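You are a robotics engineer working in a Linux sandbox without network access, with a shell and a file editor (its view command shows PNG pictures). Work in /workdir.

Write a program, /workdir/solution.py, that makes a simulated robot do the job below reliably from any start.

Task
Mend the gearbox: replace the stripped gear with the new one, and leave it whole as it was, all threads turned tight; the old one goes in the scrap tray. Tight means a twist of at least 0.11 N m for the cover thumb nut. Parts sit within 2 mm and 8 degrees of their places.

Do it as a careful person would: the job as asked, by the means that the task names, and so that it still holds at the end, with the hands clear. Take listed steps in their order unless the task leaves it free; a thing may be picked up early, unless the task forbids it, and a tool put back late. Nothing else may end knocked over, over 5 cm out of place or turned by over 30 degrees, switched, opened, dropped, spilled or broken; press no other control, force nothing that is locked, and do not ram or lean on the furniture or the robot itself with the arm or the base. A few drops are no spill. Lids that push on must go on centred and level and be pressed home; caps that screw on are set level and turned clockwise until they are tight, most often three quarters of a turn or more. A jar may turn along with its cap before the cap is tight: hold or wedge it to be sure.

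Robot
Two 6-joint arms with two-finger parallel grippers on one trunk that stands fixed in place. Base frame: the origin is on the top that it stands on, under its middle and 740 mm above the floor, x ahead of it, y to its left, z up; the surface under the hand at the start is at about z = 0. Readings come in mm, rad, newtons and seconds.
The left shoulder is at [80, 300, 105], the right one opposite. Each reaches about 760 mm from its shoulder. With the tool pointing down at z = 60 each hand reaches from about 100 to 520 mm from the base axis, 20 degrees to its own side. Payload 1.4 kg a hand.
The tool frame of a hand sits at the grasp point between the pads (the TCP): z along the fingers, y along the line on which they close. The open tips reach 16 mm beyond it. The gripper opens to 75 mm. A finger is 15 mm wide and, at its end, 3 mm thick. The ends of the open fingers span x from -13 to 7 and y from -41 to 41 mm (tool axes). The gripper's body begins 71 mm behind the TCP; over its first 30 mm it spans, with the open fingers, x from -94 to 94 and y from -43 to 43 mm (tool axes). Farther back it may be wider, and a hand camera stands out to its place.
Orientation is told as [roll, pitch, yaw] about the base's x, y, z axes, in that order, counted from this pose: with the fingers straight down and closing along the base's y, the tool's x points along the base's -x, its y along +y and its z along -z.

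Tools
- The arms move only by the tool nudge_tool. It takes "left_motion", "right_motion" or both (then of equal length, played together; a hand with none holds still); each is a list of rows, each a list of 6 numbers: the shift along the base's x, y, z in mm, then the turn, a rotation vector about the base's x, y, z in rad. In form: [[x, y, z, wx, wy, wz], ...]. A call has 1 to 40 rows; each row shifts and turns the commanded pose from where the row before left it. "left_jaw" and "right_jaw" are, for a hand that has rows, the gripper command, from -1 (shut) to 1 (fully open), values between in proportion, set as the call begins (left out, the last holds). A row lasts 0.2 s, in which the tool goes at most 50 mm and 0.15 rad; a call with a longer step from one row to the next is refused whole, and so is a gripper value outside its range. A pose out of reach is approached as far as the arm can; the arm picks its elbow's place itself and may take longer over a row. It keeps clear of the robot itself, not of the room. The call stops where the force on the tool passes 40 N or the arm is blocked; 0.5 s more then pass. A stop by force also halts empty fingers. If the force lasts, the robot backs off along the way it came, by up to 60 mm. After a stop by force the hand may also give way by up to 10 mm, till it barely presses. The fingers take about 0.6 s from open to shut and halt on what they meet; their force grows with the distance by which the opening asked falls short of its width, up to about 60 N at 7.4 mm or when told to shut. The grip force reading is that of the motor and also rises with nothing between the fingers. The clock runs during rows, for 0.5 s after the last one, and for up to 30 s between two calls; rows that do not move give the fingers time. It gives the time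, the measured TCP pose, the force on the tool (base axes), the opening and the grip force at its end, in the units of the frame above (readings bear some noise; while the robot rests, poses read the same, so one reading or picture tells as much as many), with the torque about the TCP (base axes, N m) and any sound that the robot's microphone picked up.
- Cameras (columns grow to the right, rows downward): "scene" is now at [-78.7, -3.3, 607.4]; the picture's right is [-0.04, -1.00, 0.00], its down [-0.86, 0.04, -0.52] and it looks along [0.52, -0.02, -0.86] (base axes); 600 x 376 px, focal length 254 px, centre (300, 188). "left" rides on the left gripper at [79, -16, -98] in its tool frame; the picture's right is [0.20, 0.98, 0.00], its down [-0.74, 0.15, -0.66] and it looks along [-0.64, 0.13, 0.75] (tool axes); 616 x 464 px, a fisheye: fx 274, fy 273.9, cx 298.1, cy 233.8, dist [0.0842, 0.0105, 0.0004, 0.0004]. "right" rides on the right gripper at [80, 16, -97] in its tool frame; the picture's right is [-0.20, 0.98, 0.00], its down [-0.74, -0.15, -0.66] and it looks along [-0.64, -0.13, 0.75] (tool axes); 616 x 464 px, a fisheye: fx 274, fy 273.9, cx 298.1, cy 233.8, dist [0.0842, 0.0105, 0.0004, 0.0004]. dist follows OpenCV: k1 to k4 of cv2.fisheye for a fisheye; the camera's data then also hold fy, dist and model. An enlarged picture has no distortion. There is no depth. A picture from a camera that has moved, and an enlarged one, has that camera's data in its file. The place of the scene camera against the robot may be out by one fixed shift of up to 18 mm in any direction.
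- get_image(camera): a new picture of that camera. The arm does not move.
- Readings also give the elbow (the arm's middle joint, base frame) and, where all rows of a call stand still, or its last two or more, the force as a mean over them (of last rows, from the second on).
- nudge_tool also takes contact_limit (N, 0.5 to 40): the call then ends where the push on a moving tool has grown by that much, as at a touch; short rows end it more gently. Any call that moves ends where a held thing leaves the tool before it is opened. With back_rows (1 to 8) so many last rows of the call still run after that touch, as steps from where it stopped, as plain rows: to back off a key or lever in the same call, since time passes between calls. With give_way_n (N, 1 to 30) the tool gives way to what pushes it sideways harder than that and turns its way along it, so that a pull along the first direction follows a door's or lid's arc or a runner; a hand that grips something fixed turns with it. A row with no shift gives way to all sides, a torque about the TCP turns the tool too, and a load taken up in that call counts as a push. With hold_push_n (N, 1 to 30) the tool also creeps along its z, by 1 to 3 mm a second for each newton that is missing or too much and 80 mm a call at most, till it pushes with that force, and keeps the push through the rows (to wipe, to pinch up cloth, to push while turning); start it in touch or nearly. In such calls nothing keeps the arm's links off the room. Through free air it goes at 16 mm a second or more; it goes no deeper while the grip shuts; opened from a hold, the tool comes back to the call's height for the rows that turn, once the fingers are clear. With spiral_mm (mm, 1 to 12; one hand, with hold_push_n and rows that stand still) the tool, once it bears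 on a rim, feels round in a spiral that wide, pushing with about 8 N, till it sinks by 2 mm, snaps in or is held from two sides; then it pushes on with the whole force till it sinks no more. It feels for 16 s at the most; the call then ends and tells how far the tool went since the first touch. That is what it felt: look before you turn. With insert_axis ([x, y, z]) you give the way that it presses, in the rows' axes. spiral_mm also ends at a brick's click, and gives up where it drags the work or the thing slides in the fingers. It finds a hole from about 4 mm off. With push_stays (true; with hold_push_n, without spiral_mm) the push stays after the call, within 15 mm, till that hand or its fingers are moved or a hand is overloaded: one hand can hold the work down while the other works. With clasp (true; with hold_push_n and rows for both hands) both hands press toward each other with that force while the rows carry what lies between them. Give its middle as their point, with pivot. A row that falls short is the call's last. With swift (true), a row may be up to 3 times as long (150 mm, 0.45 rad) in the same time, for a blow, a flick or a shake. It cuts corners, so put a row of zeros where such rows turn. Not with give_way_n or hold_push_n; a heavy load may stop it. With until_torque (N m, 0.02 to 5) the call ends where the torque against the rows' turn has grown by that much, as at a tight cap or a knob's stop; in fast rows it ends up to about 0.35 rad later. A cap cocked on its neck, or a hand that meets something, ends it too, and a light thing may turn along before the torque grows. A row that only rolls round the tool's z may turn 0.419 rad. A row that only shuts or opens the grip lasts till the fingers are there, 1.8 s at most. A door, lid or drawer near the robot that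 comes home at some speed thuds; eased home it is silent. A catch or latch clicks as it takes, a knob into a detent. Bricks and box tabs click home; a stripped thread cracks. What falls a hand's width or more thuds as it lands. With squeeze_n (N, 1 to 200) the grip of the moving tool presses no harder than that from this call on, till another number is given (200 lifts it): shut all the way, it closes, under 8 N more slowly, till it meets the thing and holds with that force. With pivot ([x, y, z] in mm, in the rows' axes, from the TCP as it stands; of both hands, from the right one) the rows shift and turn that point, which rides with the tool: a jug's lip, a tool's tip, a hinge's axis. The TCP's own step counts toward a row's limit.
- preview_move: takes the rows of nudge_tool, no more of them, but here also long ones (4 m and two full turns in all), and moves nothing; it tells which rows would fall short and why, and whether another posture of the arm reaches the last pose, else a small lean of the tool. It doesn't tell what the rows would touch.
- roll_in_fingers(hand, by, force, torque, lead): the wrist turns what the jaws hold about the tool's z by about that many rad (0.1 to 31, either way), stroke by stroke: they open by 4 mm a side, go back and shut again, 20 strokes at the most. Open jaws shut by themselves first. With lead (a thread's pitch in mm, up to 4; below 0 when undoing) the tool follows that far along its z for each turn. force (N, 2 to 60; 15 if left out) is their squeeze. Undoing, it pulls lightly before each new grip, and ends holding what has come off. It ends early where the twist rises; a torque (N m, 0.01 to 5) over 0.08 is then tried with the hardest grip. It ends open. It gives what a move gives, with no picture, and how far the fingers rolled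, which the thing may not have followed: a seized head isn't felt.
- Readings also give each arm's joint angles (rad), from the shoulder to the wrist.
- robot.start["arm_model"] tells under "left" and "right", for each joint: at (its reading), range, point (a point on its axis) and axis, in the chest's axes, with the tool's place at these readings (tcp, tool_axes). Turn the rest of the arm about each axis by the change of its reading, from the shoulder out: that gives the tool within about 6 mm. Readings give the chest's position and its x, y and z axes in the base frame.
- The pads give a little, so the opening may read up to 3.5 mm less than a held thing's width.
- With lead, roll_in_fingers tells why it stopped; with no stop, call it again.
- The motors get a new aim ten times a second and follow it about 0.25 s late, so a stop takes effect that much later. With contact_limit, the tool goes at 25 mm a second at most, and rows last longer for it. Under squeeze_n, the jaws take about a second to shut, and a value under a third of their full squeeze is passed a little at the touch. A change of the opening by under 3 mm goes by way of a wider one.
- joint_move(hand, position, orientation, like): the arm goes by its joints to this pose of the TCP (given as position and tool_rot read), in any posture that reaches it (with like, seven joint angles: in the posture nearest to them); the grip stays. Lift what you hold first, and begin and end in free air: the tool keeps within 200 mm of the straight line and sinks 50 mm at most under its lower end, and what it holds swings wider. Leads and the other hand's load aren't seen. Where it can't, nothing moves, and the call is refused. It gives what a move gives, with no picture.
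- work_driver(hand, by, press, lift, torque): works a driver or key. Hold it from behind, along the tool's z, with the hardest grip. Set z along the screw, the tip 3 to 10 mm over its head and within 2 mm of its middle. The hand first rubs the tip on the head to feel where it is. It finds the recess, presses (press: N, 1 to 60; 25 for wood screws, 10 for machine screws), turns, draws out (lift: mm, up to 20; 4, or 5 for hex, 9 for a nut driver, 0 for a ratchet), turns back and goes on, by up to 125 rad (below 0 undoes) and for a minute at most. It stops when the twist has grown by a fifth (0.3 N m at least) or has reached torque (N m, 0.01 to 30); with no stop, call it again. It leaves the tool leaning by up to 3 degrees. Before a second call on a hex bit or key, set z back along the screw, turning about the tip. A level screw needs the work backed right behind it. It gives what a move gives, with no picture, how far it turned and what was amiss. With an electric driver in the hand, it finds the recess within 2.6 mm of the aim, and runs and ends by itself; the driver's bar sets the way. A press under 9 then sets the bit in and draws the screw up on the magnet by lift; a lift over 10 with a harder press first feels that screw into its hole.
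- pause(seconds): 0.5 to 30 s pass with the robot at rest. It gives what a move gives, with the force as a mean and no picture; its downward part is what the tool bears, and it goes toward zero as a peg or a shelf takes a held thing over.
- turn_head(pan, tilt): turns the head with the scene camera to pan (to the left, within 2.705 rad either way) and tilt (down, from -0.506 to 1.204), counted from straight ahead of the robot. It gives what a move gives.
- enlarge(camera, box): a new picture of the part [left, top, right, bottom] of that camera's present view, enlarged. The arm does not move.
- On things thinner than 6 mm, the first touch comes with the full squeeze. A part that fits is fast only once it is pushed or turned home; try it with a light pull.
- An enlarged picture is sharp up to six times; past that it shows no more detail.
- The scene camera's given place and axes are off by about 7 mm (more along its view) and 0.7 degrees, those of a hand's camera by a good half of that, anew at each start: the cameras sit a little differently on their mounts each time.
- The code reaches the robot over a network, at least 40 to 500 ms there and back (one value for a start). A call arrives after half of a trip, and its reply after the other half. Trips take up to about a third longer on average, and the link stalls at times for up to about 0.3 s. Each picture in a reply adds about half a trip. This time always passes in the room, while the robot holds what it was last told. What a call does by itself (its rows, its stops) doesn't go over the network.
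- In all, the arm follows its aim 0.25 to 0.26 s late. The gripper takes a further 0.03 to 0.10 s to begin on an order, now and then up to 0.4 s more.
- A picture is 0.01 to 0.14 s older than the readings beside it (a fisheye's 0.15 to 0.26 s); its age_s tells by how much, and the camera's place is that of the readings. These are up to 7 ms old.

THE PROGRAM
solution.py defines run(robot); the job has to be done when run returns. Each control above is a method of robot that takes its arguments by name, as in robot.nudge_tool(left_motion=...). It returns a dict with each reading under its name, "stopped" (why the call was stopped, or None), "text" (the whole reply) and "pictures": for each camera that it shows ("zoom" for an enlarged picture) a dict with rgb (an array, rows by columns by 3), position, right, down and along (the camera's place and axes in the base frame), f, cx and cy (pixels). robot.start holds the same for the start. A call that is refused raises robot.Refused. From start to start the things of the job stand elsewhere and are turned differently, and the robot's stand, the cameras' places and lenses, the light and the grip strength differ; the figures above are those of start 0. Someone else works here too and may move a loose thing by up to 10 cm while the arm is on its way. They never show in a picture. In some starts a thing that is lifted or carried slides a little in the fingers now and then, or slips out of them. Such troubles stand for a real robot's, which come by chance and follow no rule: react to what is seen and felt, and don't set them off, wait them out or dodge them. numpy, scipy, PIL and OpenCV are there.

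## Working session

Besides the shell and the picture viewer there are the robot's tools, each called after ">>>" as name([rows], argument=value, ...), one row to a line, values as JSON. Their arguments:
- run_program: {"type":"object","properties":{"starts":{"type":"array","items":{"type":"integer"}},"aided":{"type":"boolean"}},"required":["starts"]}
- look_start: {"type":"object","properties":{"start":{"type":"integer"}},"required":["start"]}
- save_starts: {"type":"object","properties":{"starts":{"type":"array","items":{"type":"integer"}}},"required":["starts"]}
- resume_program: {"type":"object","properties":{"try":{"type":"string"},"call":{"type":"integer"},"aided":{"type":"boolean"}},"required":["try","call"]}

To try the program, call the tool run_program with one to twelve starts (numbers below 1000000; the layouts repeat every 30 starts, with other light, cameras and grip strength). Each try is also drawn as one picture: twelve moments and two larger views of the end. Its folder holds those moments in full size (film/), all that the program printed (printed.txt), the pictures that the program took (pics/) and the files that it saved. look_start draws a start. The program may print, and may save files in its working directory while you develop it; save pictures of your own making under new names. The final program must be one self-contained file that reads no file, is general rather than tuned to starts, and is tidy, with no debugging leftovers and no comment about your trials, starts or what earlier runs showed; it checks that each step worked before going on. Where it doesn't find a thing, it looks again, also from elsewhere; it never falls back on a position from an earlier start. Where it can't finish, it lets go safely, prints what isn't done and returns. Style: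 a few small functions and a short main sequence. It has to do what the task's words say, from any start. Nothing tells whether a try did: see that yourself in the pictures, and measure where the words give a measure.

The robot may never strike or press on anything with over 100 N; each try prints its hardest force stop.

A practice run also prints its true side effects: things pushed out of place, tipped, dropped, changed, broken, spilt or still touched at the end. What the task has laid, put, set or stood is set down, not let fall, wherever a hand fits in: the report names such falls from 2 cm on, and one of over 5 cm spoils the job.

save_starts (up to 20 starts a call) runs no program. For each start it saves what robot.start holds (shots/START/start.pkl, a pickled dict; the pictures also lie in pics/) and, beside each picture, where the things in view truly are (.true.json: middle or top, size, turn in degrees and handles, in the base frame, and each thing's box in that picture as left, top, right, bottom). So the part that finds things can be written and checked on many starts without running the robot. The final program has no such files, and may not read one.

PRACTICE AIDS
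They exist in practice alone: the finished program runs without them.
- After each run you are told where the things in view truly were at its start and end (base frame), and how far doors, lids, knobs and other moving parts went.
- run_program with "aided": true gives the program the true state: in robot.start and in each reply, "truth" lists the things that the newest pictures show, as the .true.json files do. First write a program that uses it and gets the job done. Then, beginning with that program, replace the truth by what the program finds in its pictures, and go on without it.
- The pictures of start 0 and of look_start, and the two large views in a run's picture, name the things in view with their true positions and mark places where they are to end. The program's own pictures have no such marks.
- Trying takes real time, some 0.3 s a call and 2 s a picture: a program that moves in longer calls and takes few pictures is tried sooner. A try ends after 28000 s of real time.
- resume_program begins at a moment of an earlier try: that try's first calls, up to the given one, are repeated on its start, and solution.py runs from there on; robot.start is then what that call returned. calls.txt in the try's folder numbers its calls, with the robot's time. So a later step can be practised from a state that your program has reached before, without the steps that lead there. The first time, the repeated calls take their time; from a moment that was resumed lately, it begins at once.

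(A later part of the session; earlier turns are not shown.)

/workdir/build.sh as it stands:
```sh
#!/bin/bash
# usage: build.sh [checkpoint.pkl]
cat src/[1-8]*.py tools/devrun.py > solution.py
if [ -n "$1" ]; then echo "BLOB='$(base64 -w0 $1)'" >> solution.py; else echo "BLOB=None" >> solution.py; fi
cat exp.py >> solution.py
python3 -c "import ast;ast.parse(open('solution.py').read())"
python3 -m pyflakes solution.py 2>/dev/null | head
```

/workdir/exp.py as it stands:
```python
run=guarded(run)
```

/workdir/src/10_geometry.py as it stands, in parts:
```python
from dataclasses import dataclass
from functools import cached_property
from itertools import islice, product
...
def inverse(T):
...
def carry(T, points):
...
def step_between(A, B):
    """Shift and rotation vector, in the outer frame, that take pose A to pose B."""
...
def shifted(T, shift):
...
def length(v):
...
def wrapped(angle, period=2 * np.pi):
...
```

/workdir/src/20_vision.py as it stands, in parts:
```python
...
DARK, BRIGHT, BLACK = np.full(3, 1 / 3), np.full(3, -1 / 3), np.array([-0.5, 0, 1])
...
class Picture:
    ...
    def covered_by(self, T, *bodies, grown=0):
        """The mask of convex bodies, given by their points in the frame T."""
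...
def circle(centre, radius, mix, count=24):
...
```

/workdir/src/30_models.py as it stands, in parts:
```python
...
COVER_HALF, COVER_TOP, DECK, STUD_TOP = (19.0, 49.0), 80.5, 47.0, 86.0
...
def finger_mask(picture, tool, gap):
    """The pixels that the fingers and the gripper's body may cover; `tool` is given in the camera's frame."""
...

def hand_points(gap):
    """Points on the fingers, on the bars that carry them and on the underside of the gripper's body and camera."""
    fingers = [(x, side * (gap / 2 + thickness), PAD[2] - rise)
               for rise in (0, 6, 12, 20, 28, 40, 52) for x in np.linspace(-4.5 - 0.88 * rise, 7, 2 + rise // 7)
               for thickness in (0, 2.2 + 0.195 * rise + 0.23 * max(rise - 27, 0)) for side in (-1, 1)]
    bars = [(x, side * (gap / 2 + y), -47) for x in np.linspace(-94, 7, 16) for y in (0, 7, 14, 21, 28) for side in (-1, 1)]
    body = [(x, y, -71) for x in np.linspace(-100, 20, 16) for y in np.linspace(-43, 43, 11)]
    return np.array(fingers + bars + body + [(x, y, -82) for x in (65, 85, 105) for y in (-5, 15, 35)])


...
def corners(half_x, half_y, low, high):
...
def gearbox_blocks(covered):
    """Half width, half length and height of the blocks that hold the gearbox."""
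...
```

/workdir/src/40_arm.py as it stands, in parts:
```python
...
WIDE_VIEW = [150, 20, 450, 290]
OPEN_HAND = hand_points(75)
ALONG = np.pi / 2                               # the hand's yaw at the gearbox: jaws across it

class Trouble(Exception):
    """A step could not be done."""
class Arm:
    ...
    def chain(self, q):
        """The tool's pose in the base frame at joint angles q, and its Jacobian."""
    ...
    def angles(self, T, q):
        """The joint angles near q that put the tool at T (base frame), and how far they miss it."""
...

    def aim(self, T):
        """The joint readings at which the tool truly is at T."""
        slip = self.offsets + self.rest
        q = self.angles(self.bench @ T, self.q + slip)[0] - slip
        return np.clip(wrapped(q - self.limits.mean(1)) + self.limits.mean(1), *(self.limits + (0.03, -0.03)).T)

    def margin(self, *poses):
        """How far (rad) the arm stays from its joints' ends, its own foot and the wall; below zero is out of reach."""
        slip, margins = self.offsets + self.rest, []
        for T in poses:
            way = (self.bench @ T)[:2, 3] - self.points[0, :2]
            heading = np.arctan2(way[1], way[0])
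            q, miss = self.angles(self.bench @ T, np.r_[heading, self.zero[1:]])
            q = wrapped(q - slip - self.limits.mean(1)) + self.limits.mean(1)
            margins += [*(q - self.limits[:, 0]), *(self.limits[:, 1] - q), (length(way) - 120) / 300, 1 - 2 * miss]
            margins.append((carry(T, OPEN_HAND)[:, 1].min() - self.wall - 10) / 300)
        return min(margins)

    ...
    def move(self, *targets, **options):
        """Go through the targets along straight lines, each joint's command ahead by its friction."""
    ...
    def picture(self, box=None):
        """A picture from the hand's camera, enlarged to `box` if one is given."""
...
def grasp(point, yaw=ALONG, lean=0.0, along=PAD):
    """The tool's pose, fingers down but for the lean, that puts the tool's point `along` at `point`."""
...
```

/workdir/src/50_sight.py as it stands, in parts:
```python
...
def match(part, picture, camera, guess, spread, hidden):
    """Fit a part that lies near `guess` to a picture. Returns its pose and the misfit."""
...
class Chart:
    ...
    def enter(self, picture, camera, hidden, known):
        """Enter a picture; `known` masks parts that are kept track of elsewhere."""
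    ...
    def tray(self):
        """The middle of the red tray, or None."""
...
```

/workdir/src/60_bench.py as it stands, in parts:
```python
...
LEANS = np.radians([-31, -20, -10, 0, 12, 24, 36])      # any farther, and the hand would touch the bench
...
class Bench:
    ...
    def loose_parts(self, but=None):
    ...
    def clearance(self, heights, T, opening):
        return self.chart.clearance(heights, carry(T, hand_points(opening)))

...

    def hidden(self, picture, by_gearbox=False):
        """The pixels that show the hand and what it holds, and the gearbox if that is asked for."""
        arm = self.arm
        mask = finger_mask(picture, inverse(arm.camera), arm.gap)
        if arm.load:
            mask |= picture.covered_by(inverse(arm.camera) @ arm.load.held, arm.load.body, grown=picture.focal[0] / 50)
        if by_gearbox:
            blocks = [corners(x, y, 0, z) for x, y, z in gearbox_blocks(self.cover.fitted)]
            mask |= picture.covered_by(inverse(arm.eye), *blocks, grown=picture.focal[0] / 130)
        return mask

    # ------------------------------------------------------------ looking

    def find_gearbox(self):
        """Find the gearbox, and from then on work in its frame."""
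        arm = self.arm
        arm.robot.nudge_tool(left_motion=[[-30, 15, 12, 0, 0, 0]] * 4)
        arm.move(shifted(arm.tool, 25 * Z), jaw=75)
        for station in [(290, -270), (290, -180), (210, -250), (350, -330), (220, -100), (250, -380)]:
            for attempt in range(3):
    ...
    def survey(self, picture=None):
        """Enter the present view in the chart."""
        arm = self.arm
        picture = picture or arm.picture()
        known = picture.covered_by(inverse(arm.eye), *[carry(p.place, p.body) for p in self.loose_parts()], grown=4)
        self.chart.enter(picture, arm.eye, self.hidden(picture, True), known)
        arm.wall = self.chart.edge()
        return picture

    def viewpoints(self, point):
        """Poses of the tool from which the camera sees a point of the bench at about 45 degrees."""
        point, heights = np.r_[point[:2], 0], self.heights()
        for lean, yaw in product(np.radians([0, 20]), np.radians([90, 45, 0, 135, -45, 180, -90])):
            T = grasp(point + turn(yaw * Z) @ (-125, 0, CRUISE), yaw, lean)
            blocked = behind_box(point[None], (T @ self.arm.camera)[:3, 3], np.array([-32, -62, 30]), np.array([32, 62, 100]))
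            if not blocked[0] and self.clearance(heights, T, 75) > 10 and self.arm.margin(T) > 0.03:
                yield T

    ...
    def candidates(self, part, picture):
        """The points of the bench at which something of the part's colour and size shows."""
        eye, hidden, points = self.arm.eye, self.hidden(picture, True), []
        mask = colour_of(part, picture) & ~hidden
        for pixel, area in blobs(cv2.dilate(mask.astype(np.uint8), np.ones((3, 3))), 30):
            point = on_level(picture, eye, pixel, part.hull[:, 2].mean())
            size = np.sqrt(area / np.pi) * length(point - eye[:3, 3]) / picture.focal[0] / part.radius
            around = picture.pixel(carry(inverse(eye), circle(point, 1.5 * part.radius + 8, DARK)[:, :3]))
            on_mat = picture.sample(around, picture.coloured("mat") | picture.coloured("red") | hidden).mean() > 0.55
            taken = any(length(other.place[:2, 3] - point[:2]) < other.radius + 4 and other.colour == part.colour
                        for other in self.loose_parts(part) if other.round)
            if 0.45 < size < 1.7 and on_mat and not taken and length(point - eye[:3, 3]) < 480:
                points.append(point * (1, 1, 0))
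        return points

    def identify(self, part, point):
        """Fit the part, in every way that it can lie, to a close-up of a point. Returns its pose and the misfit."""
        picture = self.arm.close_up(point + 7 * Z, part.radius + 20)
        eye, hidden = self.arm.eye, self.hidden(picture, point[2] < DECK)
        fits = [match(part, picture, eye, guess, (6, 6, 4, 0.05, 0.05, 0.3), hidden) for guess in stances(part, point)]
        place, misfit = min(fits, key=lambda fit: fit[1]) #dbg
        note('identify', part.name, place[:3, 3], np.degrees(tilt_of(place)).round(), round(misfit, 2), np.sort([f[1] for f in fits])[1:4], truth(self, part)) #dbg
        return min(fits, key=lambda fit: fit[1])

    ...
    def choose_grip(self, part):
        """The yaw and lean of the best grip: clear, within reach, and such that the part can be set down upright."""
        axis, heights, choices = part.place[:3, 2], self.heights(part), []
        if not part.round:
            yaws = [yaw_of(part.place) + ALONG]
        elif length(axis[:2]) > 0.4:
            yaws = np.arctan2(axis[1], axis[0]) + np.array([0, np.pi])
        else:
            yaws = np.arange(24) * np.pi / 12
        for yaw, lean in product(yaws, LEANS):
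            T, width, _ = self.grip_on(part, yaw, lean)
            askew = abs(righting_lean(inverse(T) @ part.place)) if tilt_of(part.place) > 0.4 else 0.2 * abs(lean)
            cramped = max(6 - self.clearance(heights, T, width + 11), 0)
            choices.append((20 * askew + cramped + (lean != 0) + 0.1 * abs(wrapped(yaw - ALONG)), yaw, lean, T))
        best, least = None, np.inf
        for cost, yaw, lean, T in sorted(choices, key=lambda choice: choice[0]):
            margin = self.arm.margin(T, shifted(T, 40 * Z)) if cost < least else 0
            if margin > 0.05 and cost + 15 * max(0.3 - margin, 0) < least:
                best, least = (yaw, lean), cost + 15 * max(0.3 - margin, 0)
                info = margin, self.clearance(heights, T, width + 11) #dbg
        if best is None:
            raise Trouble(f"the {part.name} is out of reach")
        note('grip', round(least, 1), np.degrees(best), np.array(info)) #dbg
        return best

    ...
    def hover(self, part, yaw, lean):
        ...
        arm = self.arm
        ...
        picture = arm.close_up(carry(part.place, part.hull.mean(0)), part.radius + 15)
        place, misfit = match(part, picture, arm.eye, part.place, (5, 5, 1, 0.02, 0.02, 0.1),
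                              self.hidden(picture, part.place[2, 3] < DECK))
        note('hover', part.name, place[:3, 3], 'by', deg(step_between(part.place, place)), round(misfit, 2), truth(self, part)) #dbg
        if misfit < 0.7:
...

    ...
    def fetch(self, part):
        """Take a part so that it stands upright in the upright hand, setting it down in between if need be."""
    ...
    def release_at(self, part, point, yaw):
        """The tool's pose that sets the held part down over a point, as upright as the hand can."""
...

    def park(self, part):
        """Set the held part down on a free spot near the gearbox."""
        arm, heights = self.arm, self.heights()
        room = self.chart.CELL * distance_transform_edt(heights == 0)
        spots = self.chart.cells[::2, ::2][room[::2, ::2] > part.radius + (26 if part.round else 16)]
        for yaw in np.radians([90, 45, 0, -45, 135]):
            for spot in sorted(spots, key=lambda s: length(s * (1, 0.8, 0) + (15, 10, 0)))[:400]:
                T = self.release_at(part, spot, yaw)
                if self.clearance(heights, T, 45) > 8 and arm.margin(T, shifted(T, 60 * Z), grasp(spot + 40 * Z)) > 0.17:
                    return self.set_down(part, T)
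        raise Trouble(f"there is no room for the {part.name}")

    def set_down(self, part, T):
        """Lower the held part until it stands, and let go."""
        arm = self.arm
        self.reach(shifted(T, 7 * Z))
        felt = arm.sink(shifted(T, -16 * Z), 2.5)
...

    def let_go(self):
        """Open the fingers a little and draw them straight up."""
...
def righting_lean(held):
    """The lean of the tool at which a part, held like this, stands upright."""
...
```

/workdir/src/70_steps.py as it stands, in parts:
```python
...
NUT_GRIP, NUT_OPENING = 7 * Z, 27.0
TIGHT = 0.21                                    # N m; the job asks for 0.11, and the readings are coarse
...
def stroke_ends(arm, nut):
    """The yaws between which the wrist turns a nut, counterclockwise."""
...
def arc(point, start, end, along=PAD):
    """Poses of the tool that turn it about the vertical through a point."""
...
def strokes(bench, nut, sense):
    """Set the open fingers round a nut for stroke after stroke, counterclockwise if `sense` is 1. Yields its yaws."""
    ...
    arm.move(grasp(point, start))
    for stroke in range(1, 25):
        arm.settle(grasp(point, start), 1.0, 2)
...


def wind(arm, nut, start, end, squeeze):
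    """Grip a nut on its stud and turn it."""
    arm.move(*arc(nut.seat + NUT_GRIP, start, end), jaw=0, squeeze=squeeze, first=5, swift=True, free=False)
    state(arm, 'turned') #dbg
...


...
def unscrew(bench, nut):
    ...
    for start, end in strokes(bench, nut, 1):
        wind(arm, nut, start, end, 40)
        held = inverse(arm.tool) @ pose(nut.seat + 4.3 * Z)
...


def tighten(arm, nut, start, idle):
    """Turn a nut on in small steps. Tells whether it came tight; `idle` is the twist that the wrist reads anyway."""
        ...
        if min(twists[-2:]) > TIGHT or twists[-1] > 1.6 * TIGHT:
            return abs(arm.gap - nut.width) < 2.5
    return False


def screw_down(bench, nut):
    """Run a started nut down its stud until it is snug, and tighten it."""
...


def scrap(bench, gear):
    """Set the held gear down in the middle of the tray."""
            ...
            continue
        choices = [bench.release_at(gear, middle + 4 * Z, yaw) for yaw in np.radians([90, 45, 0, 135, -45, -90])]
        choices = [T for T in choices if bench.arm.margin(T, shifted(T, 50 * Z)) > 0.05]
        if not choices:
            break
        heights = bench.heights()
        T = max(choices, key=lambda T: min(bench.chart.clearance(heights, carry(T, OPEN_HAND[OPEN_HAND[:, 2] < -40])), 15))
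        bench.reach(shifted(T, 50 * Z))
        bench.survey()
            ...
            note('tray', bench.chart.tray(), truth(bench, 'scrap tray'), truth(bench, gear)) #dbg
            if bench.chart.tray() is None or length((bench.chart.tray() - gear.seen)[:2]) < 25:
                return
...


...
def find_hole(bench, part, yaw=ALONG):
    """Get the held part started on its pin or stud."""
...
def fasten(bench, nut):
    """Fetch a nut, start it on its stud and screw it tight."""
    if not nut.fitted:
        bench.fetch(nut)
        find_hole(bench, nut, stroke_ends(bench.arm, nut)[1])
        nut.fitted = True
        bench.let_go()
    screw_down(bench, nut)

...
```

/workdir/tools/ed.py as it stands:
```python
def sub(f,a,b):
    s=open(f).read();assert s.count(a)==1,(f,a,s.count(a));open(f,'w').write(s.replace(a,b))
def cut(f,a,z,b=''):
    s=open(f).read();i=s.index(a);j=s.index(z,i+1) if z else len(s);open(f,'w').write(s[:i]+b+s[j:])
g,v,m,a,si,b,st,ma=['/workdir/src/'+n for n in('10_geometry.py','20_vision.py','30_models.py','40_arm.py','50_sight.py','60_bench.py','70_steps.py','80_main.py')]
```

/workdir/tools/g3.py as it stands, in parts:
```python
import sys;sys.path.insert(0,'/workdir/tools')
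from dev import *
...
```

```bash
cd /workdir && cat > /tmp/e.py <<'E'
import sys;sys.path.insert(0,'/workdir/tools')
from ed import *
sub(g,"from functools import cached_property","from functools import cache, cached_property")
sub(m,'''def hand_points(gap):''','''@cache
def hand_points(gap):''')
sub(m,'''    bars = [(x, side * (gap / 2 + y), -47) for x in np.linspace(-94, 7, 16) for y in (0, 7, 14, 21, 28) for side in (-1, 1)]
''','''    bars = [(x, y * (gap / 2 + 28), -47) for x in np.linspace(-94, 7, 16) for y in np.linspace(-1, 1, 17)]
''')
sub(a,"OPEN_HAND = hand_points(75)\n","")
cut(a,"    def aim(self, T):","    def margin(",'''    def in_range(self, q):
        middle = self.limits.mean(1)
        return middle + wrapped(q - middle)

    def aim(self, T):
        """The joint readings at which the tool truly is at T. With a joint at its end, the tool leans instead."""
        slip, bounds = self.offsets + self.rest, (self.limits + (0.025, -0.025)).T
        q = self.in_range(self.angles(self.bench @ T, self.q + slip)[0] - slip)
        if np.all(np.clip(q, *bounds) == q):
            return q
        return least_squares(lambda q: step_between(self.chain(q + slip)[0], self.bench @ T) * np.repeat([1, 20], 3),
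                             np.clip(q, *bounds), bounds=bounds, max_nfev=20).x

''')
sub(a,"    def margin(self, *poses):","    def margin(self, *poses, opening=45):")
sub(a,"            q = wrapped(q - slip - self.limits.mean(1)) + self.limits.mean(1)\n","            q = self.in_range(q - slip)\n")
sub(a,"carry(T, OPEN_HAND)","carry(T, hand_points(opening))")

cut(b,"    def hidden(self, picture, by_gearbox=False):","    # ------------------------------------------------------------ looking",'''    def blocks(self):
        return [corners(x, y, 0, z) for x, y, z in gearbox_blocks(self.cover.fitted)]

    def bodies(self, but=None):
        return [carry(part.place, part.body) for part in self.loose_parts(but)]

    def hidden(self, picture, *bodies):
        """The pixels that show the hand, what it holds and these bodies."""
        arm = self.arm
        mask = finger_mask(picture, inverse(arm.camera), arm.gap)
        if arm.load:
            mask |= picture.covered_by(inverse(arm.camera) @ arm.load.held, arm.load.body, grown=picture.focal[0] / 50)
        return mask | picture.covered_by(inverse(arm.eye), *bodies, grown=picture.focal[0] / 130)

    def all_but(self, part, picture, point):
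        """The pixels that show something known other than the part, which is near this point."""
        return self.hidden(picture, *self.bodies(part), *(self.blocks() if point[2] < DECK else []))

    def in_sight(self, heights, point, T):
        """Whether the camera, with the tool at T, has a free view of what lies at a point of the bench."""
        way = np.linspace(point, (T @ self.arm.camera)[:3, 3], 30)[7:]
        return self.chart.clearance(heights, np.vstack([circle(p, 12, DARK, 6)[:, :3] for p in way])) > 0

''')
sub(b,'''        known = picture.covered_by(inverse(arm.eye), *[carry(p.place, p.body) for p in self.loose_parts()], grown=4)
        self.chart.enter(picture, arm.eye, self.hidden(picture, True), known)''','''        known = picture.covered_by(inverse(arm.eye), *self.bodies(), grown=4)
        self.chart.enter(picture, arm.eye, self.hidden(picture, *self.blocks()), known)''')
sub(b,"self.arm.margin(T) > 0.03:","self.arm.margin(T, opening=75) > 0.03:")
sub(b,"eye, hidden, points = self.arm.eye, self.hidden(picture, True), []","eye, hidden, points = self.arm.eye, self.hidden(picture, *self.blocks()), []")
sub(b,"eye, hidden = self.arm.eye, self.hidden(picture, point[2] < DECK)","eye, hidden = self.arm.eye, self.all_but(part, picture, point)")
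sub(b,'''        place, misfit = match(part, picture, arm.eye, part.place, (5, 5, 1, 0.02, 0.02, 0.1),
                              self.hidden(picture, part.place[2, 3] < DECK))''','''        hidden = self.all_but(part, picture, part.place[:3, 3])
        place, misfit = match(part, picture, arm.eye, part.place, (5, 5, 1, 0.02, 0.02, 0.1), hidden)''')
sub(b,'''            cramped = max(6 - self.clearance(heights, T, width + 11), 0)
''','''            cramped = max(6 - self.clearance(heights, T, width + 11), 0)
            cramped += 2 * (not self.in_sight(heights, part.place[:3, 3], shifted(T, 35 * Z)))
''')
cut(b,"    def park(self, part):","    def set_down(",'''    def park(self, part):
        """Set the held part down on a free spot near the gearbox; one that will topple needs room for another grip."""
        arm, heights = self.arm, self.heights()
        room = self.chart.CELL * distance_transform_edt(heights == 0)
        spots = self.chart.cells[::2, ::2][room[::2, ::2] > part.radius + (26 if part.round else 16)]
        spots = sorted(spots, key=lambda spot: length(spot * (1, 0.8, 0) + (15, 10, 0)))[:500]
        topples = not LEANS[0] - 0.2 < righting_lean(part.held) < LEANS[-1] + 0.2
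        for sides, yaw, spot in product([(0, np.pi), ()] if topples else [()], np.radians([90, 45, 0, -45, 135]), spots):
            T = self.release_at(part, spot, yaw)
            if (self.clearance(heights, T, part.width + 11) > 8 and self.clearance(heights, T, 45) > 8
                    and all(self.in_sight(heights, spot, grasp(spot + 25 * Z, yaw + side, LEANS[-1])) for side in sides)
                    and arm.margin(T, shifted(T, 60 * Z), grasp(spot + 40 * Z)) > 0.17):
                return self.set_down(part, T)
        raise Trouble(f"there is no room for the {part.name}")

''')

sub(st,'''def wind(arm, nut, start, end, squeeze):
    """Grip a nut on its stud and turn it."""
    arm.move(*arc(nut.seat + NUT_GRIP, start, end), jaw=0, squeeze=squeeze, first=5, swift=True, free=False)''','''def wind(arm, nut, start, end, **options):
    """Grip a nut on its stud and turn it."""
    arm.move(*arc(nut.seat + NUT_GRIP, start, end), jaw=0, squeeze=45, first=5, swift=True, free=False, **options)''')
sub(st,"wind(arm, nut, start, end, 40)","wind(arm, nut, start, end)")
sub(st,'''            return abs(arm.gap - nut.width) < 2.5
    return False
''','''            return abs(arm.gap - nut.width) < 2.5
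        if len(twists) > 7 and max(twists[-4:]) < TIGHT / 3:
            break
    return False
''')
cut(st,"def screw_down(","def scrap(",'''def screw_down(bench, nut, snug):
    """Run a started nut down its stud until it seems snug, and tighten it."""
    arm, twists = bench.arm, [0.08]
    for count, (start, end) in enumerate(strokes(bench, nut, -1)):
        idle = np.percentile(twists, 40)
        if snug and tighten(arm, nut, start, idle):
            return bench.let_go()
        if not snug:
            wind(arm, nut, start, end, until_torque=0.15)
            twists += [] if arm.reply["stopped"] else [arm.torque[2]]
        snug = not snug and (bool(arm.reply["stopped"]) or twists[-1] > idle + 0.09 or count > 14)
    raise Trouble("the thumb nut does not come tight")


''')
sub(st,"for stroke in range(1, 25):","for stroke in range(1, 31):")
sub(st,'''        choices = [bench.release_at(gear, middle + 4 * Z, yaw) for yaw in np.radians([90, 45, 0, 135, -45, -90])]
        choices = [T for T in choices if bench.arm.margin(T, shifted(T, 50 * Z)) > 0.05]
        if not choices:
            break
        heights = bench.heights()
        T = max(choices, key=lambda T: min(bench.chart.clearance(heights, carry(T, OPEN_HAND[OPEN_HAND[:, 2] < -40])), 15))
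''','''        choices = [bench.release_at(gear, middle + (0, aside, 4), yaw)
                   for aside in (0, 18) for yaw in np.radians([90, 45, 0, 135, -45, -90])]
        choices = [T for T in choices if bench.arm.margin(T, shifted(T, 50 * Z), opening=25) > 0.04]
        if not choices:
            break
        heights, body = bench.heights(), hand_points(25)[hand_points(25)[:, 2] < -40]
        T = max(choices, key=lambda T: min(bench.chart.clearance(heights, carry(T, body)), 15))
''')
sub(st,"length((bench.chart.tray() - gear.seen)[:2]) < 25:","length((bench.chart.tray() - gear.seen)[:2]) < 32:")
sub(ma if False else st,'''    if not nut.fitted:
        bench.fetch(nut)
        find_hole(bench, nut, stroke_ends(bench.arm, nut)[1])
        nut.fitted = True
        bench.let_go()
    screw_down(bench, nut)''','''    started = nut.fitted
    if not started:
        bench.fetch(nut)
        find_hole(bench, nut, stroke_ends(bench.arm, nut)[1])
        nut.fitted = True
        bench.let_go()
    screw_down(bench, nut, snug=started)''')
E
python3 /tmp/e.py && ./build.sh && python3 -c "
import json;d=json.load(open('/workdir/shots/8/pics/000_scene.true.json')) if __import__('os').path.exists('/workdir/shots/8/pics/000_scene.true.json') else None
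print([ (t['name'],t.get('size')) for t in (d['things'] if isinstance(d,dict) and 'things' in d else d)])"; sed -n '/^def persist/,$p' src/70_steps.py | head -3; grep -n "def fasten" src/*.py
```

```text
[('new gear', [25.0, 25.0, 14.0]), ('steel output gear', [25.0, 25.0, 27.0]), ('gear cover', [98.0, 38.0, 34.0]), ('cover thumb nut', [16.0, 16.0, 14.0]), ('cover thumb nut', [16.0, 16.0, 14.0]), ('scrap tray', [86.0, 66.0]), ('yellow signal plug', [14.0, 10.0, 34.0]), ('white signal plug', [14.0, 10.0, 34.0]), ('yellow signal plug', [14.0, 10.0, 34.0]), ('white signal plug', [14.0, 10.0, 34.0]), ('yellow signal lead', None), ('scrap tray', [96.0, 76.0, 22.0]), ('white signal lead', None), ('red signal plug', [14.0, 10.0, 34.0]), ('spare gear block', [50.0, 50.0, 24.0]), ('wiring chart', [420.0, 193.0, 265.0])]
def persist(bench, step, part):
    """Do a step, and take it up again after each trouble."""
    trouble = None
src/70_steps.py:257:def fasten(bench, nut):
```

```bash
cd /workdir && sed -i 's/for aside in (0, 18)/for aside in (0, 14)/' src/70_steps.py && ./build.sh
```

```text
(no output)
```

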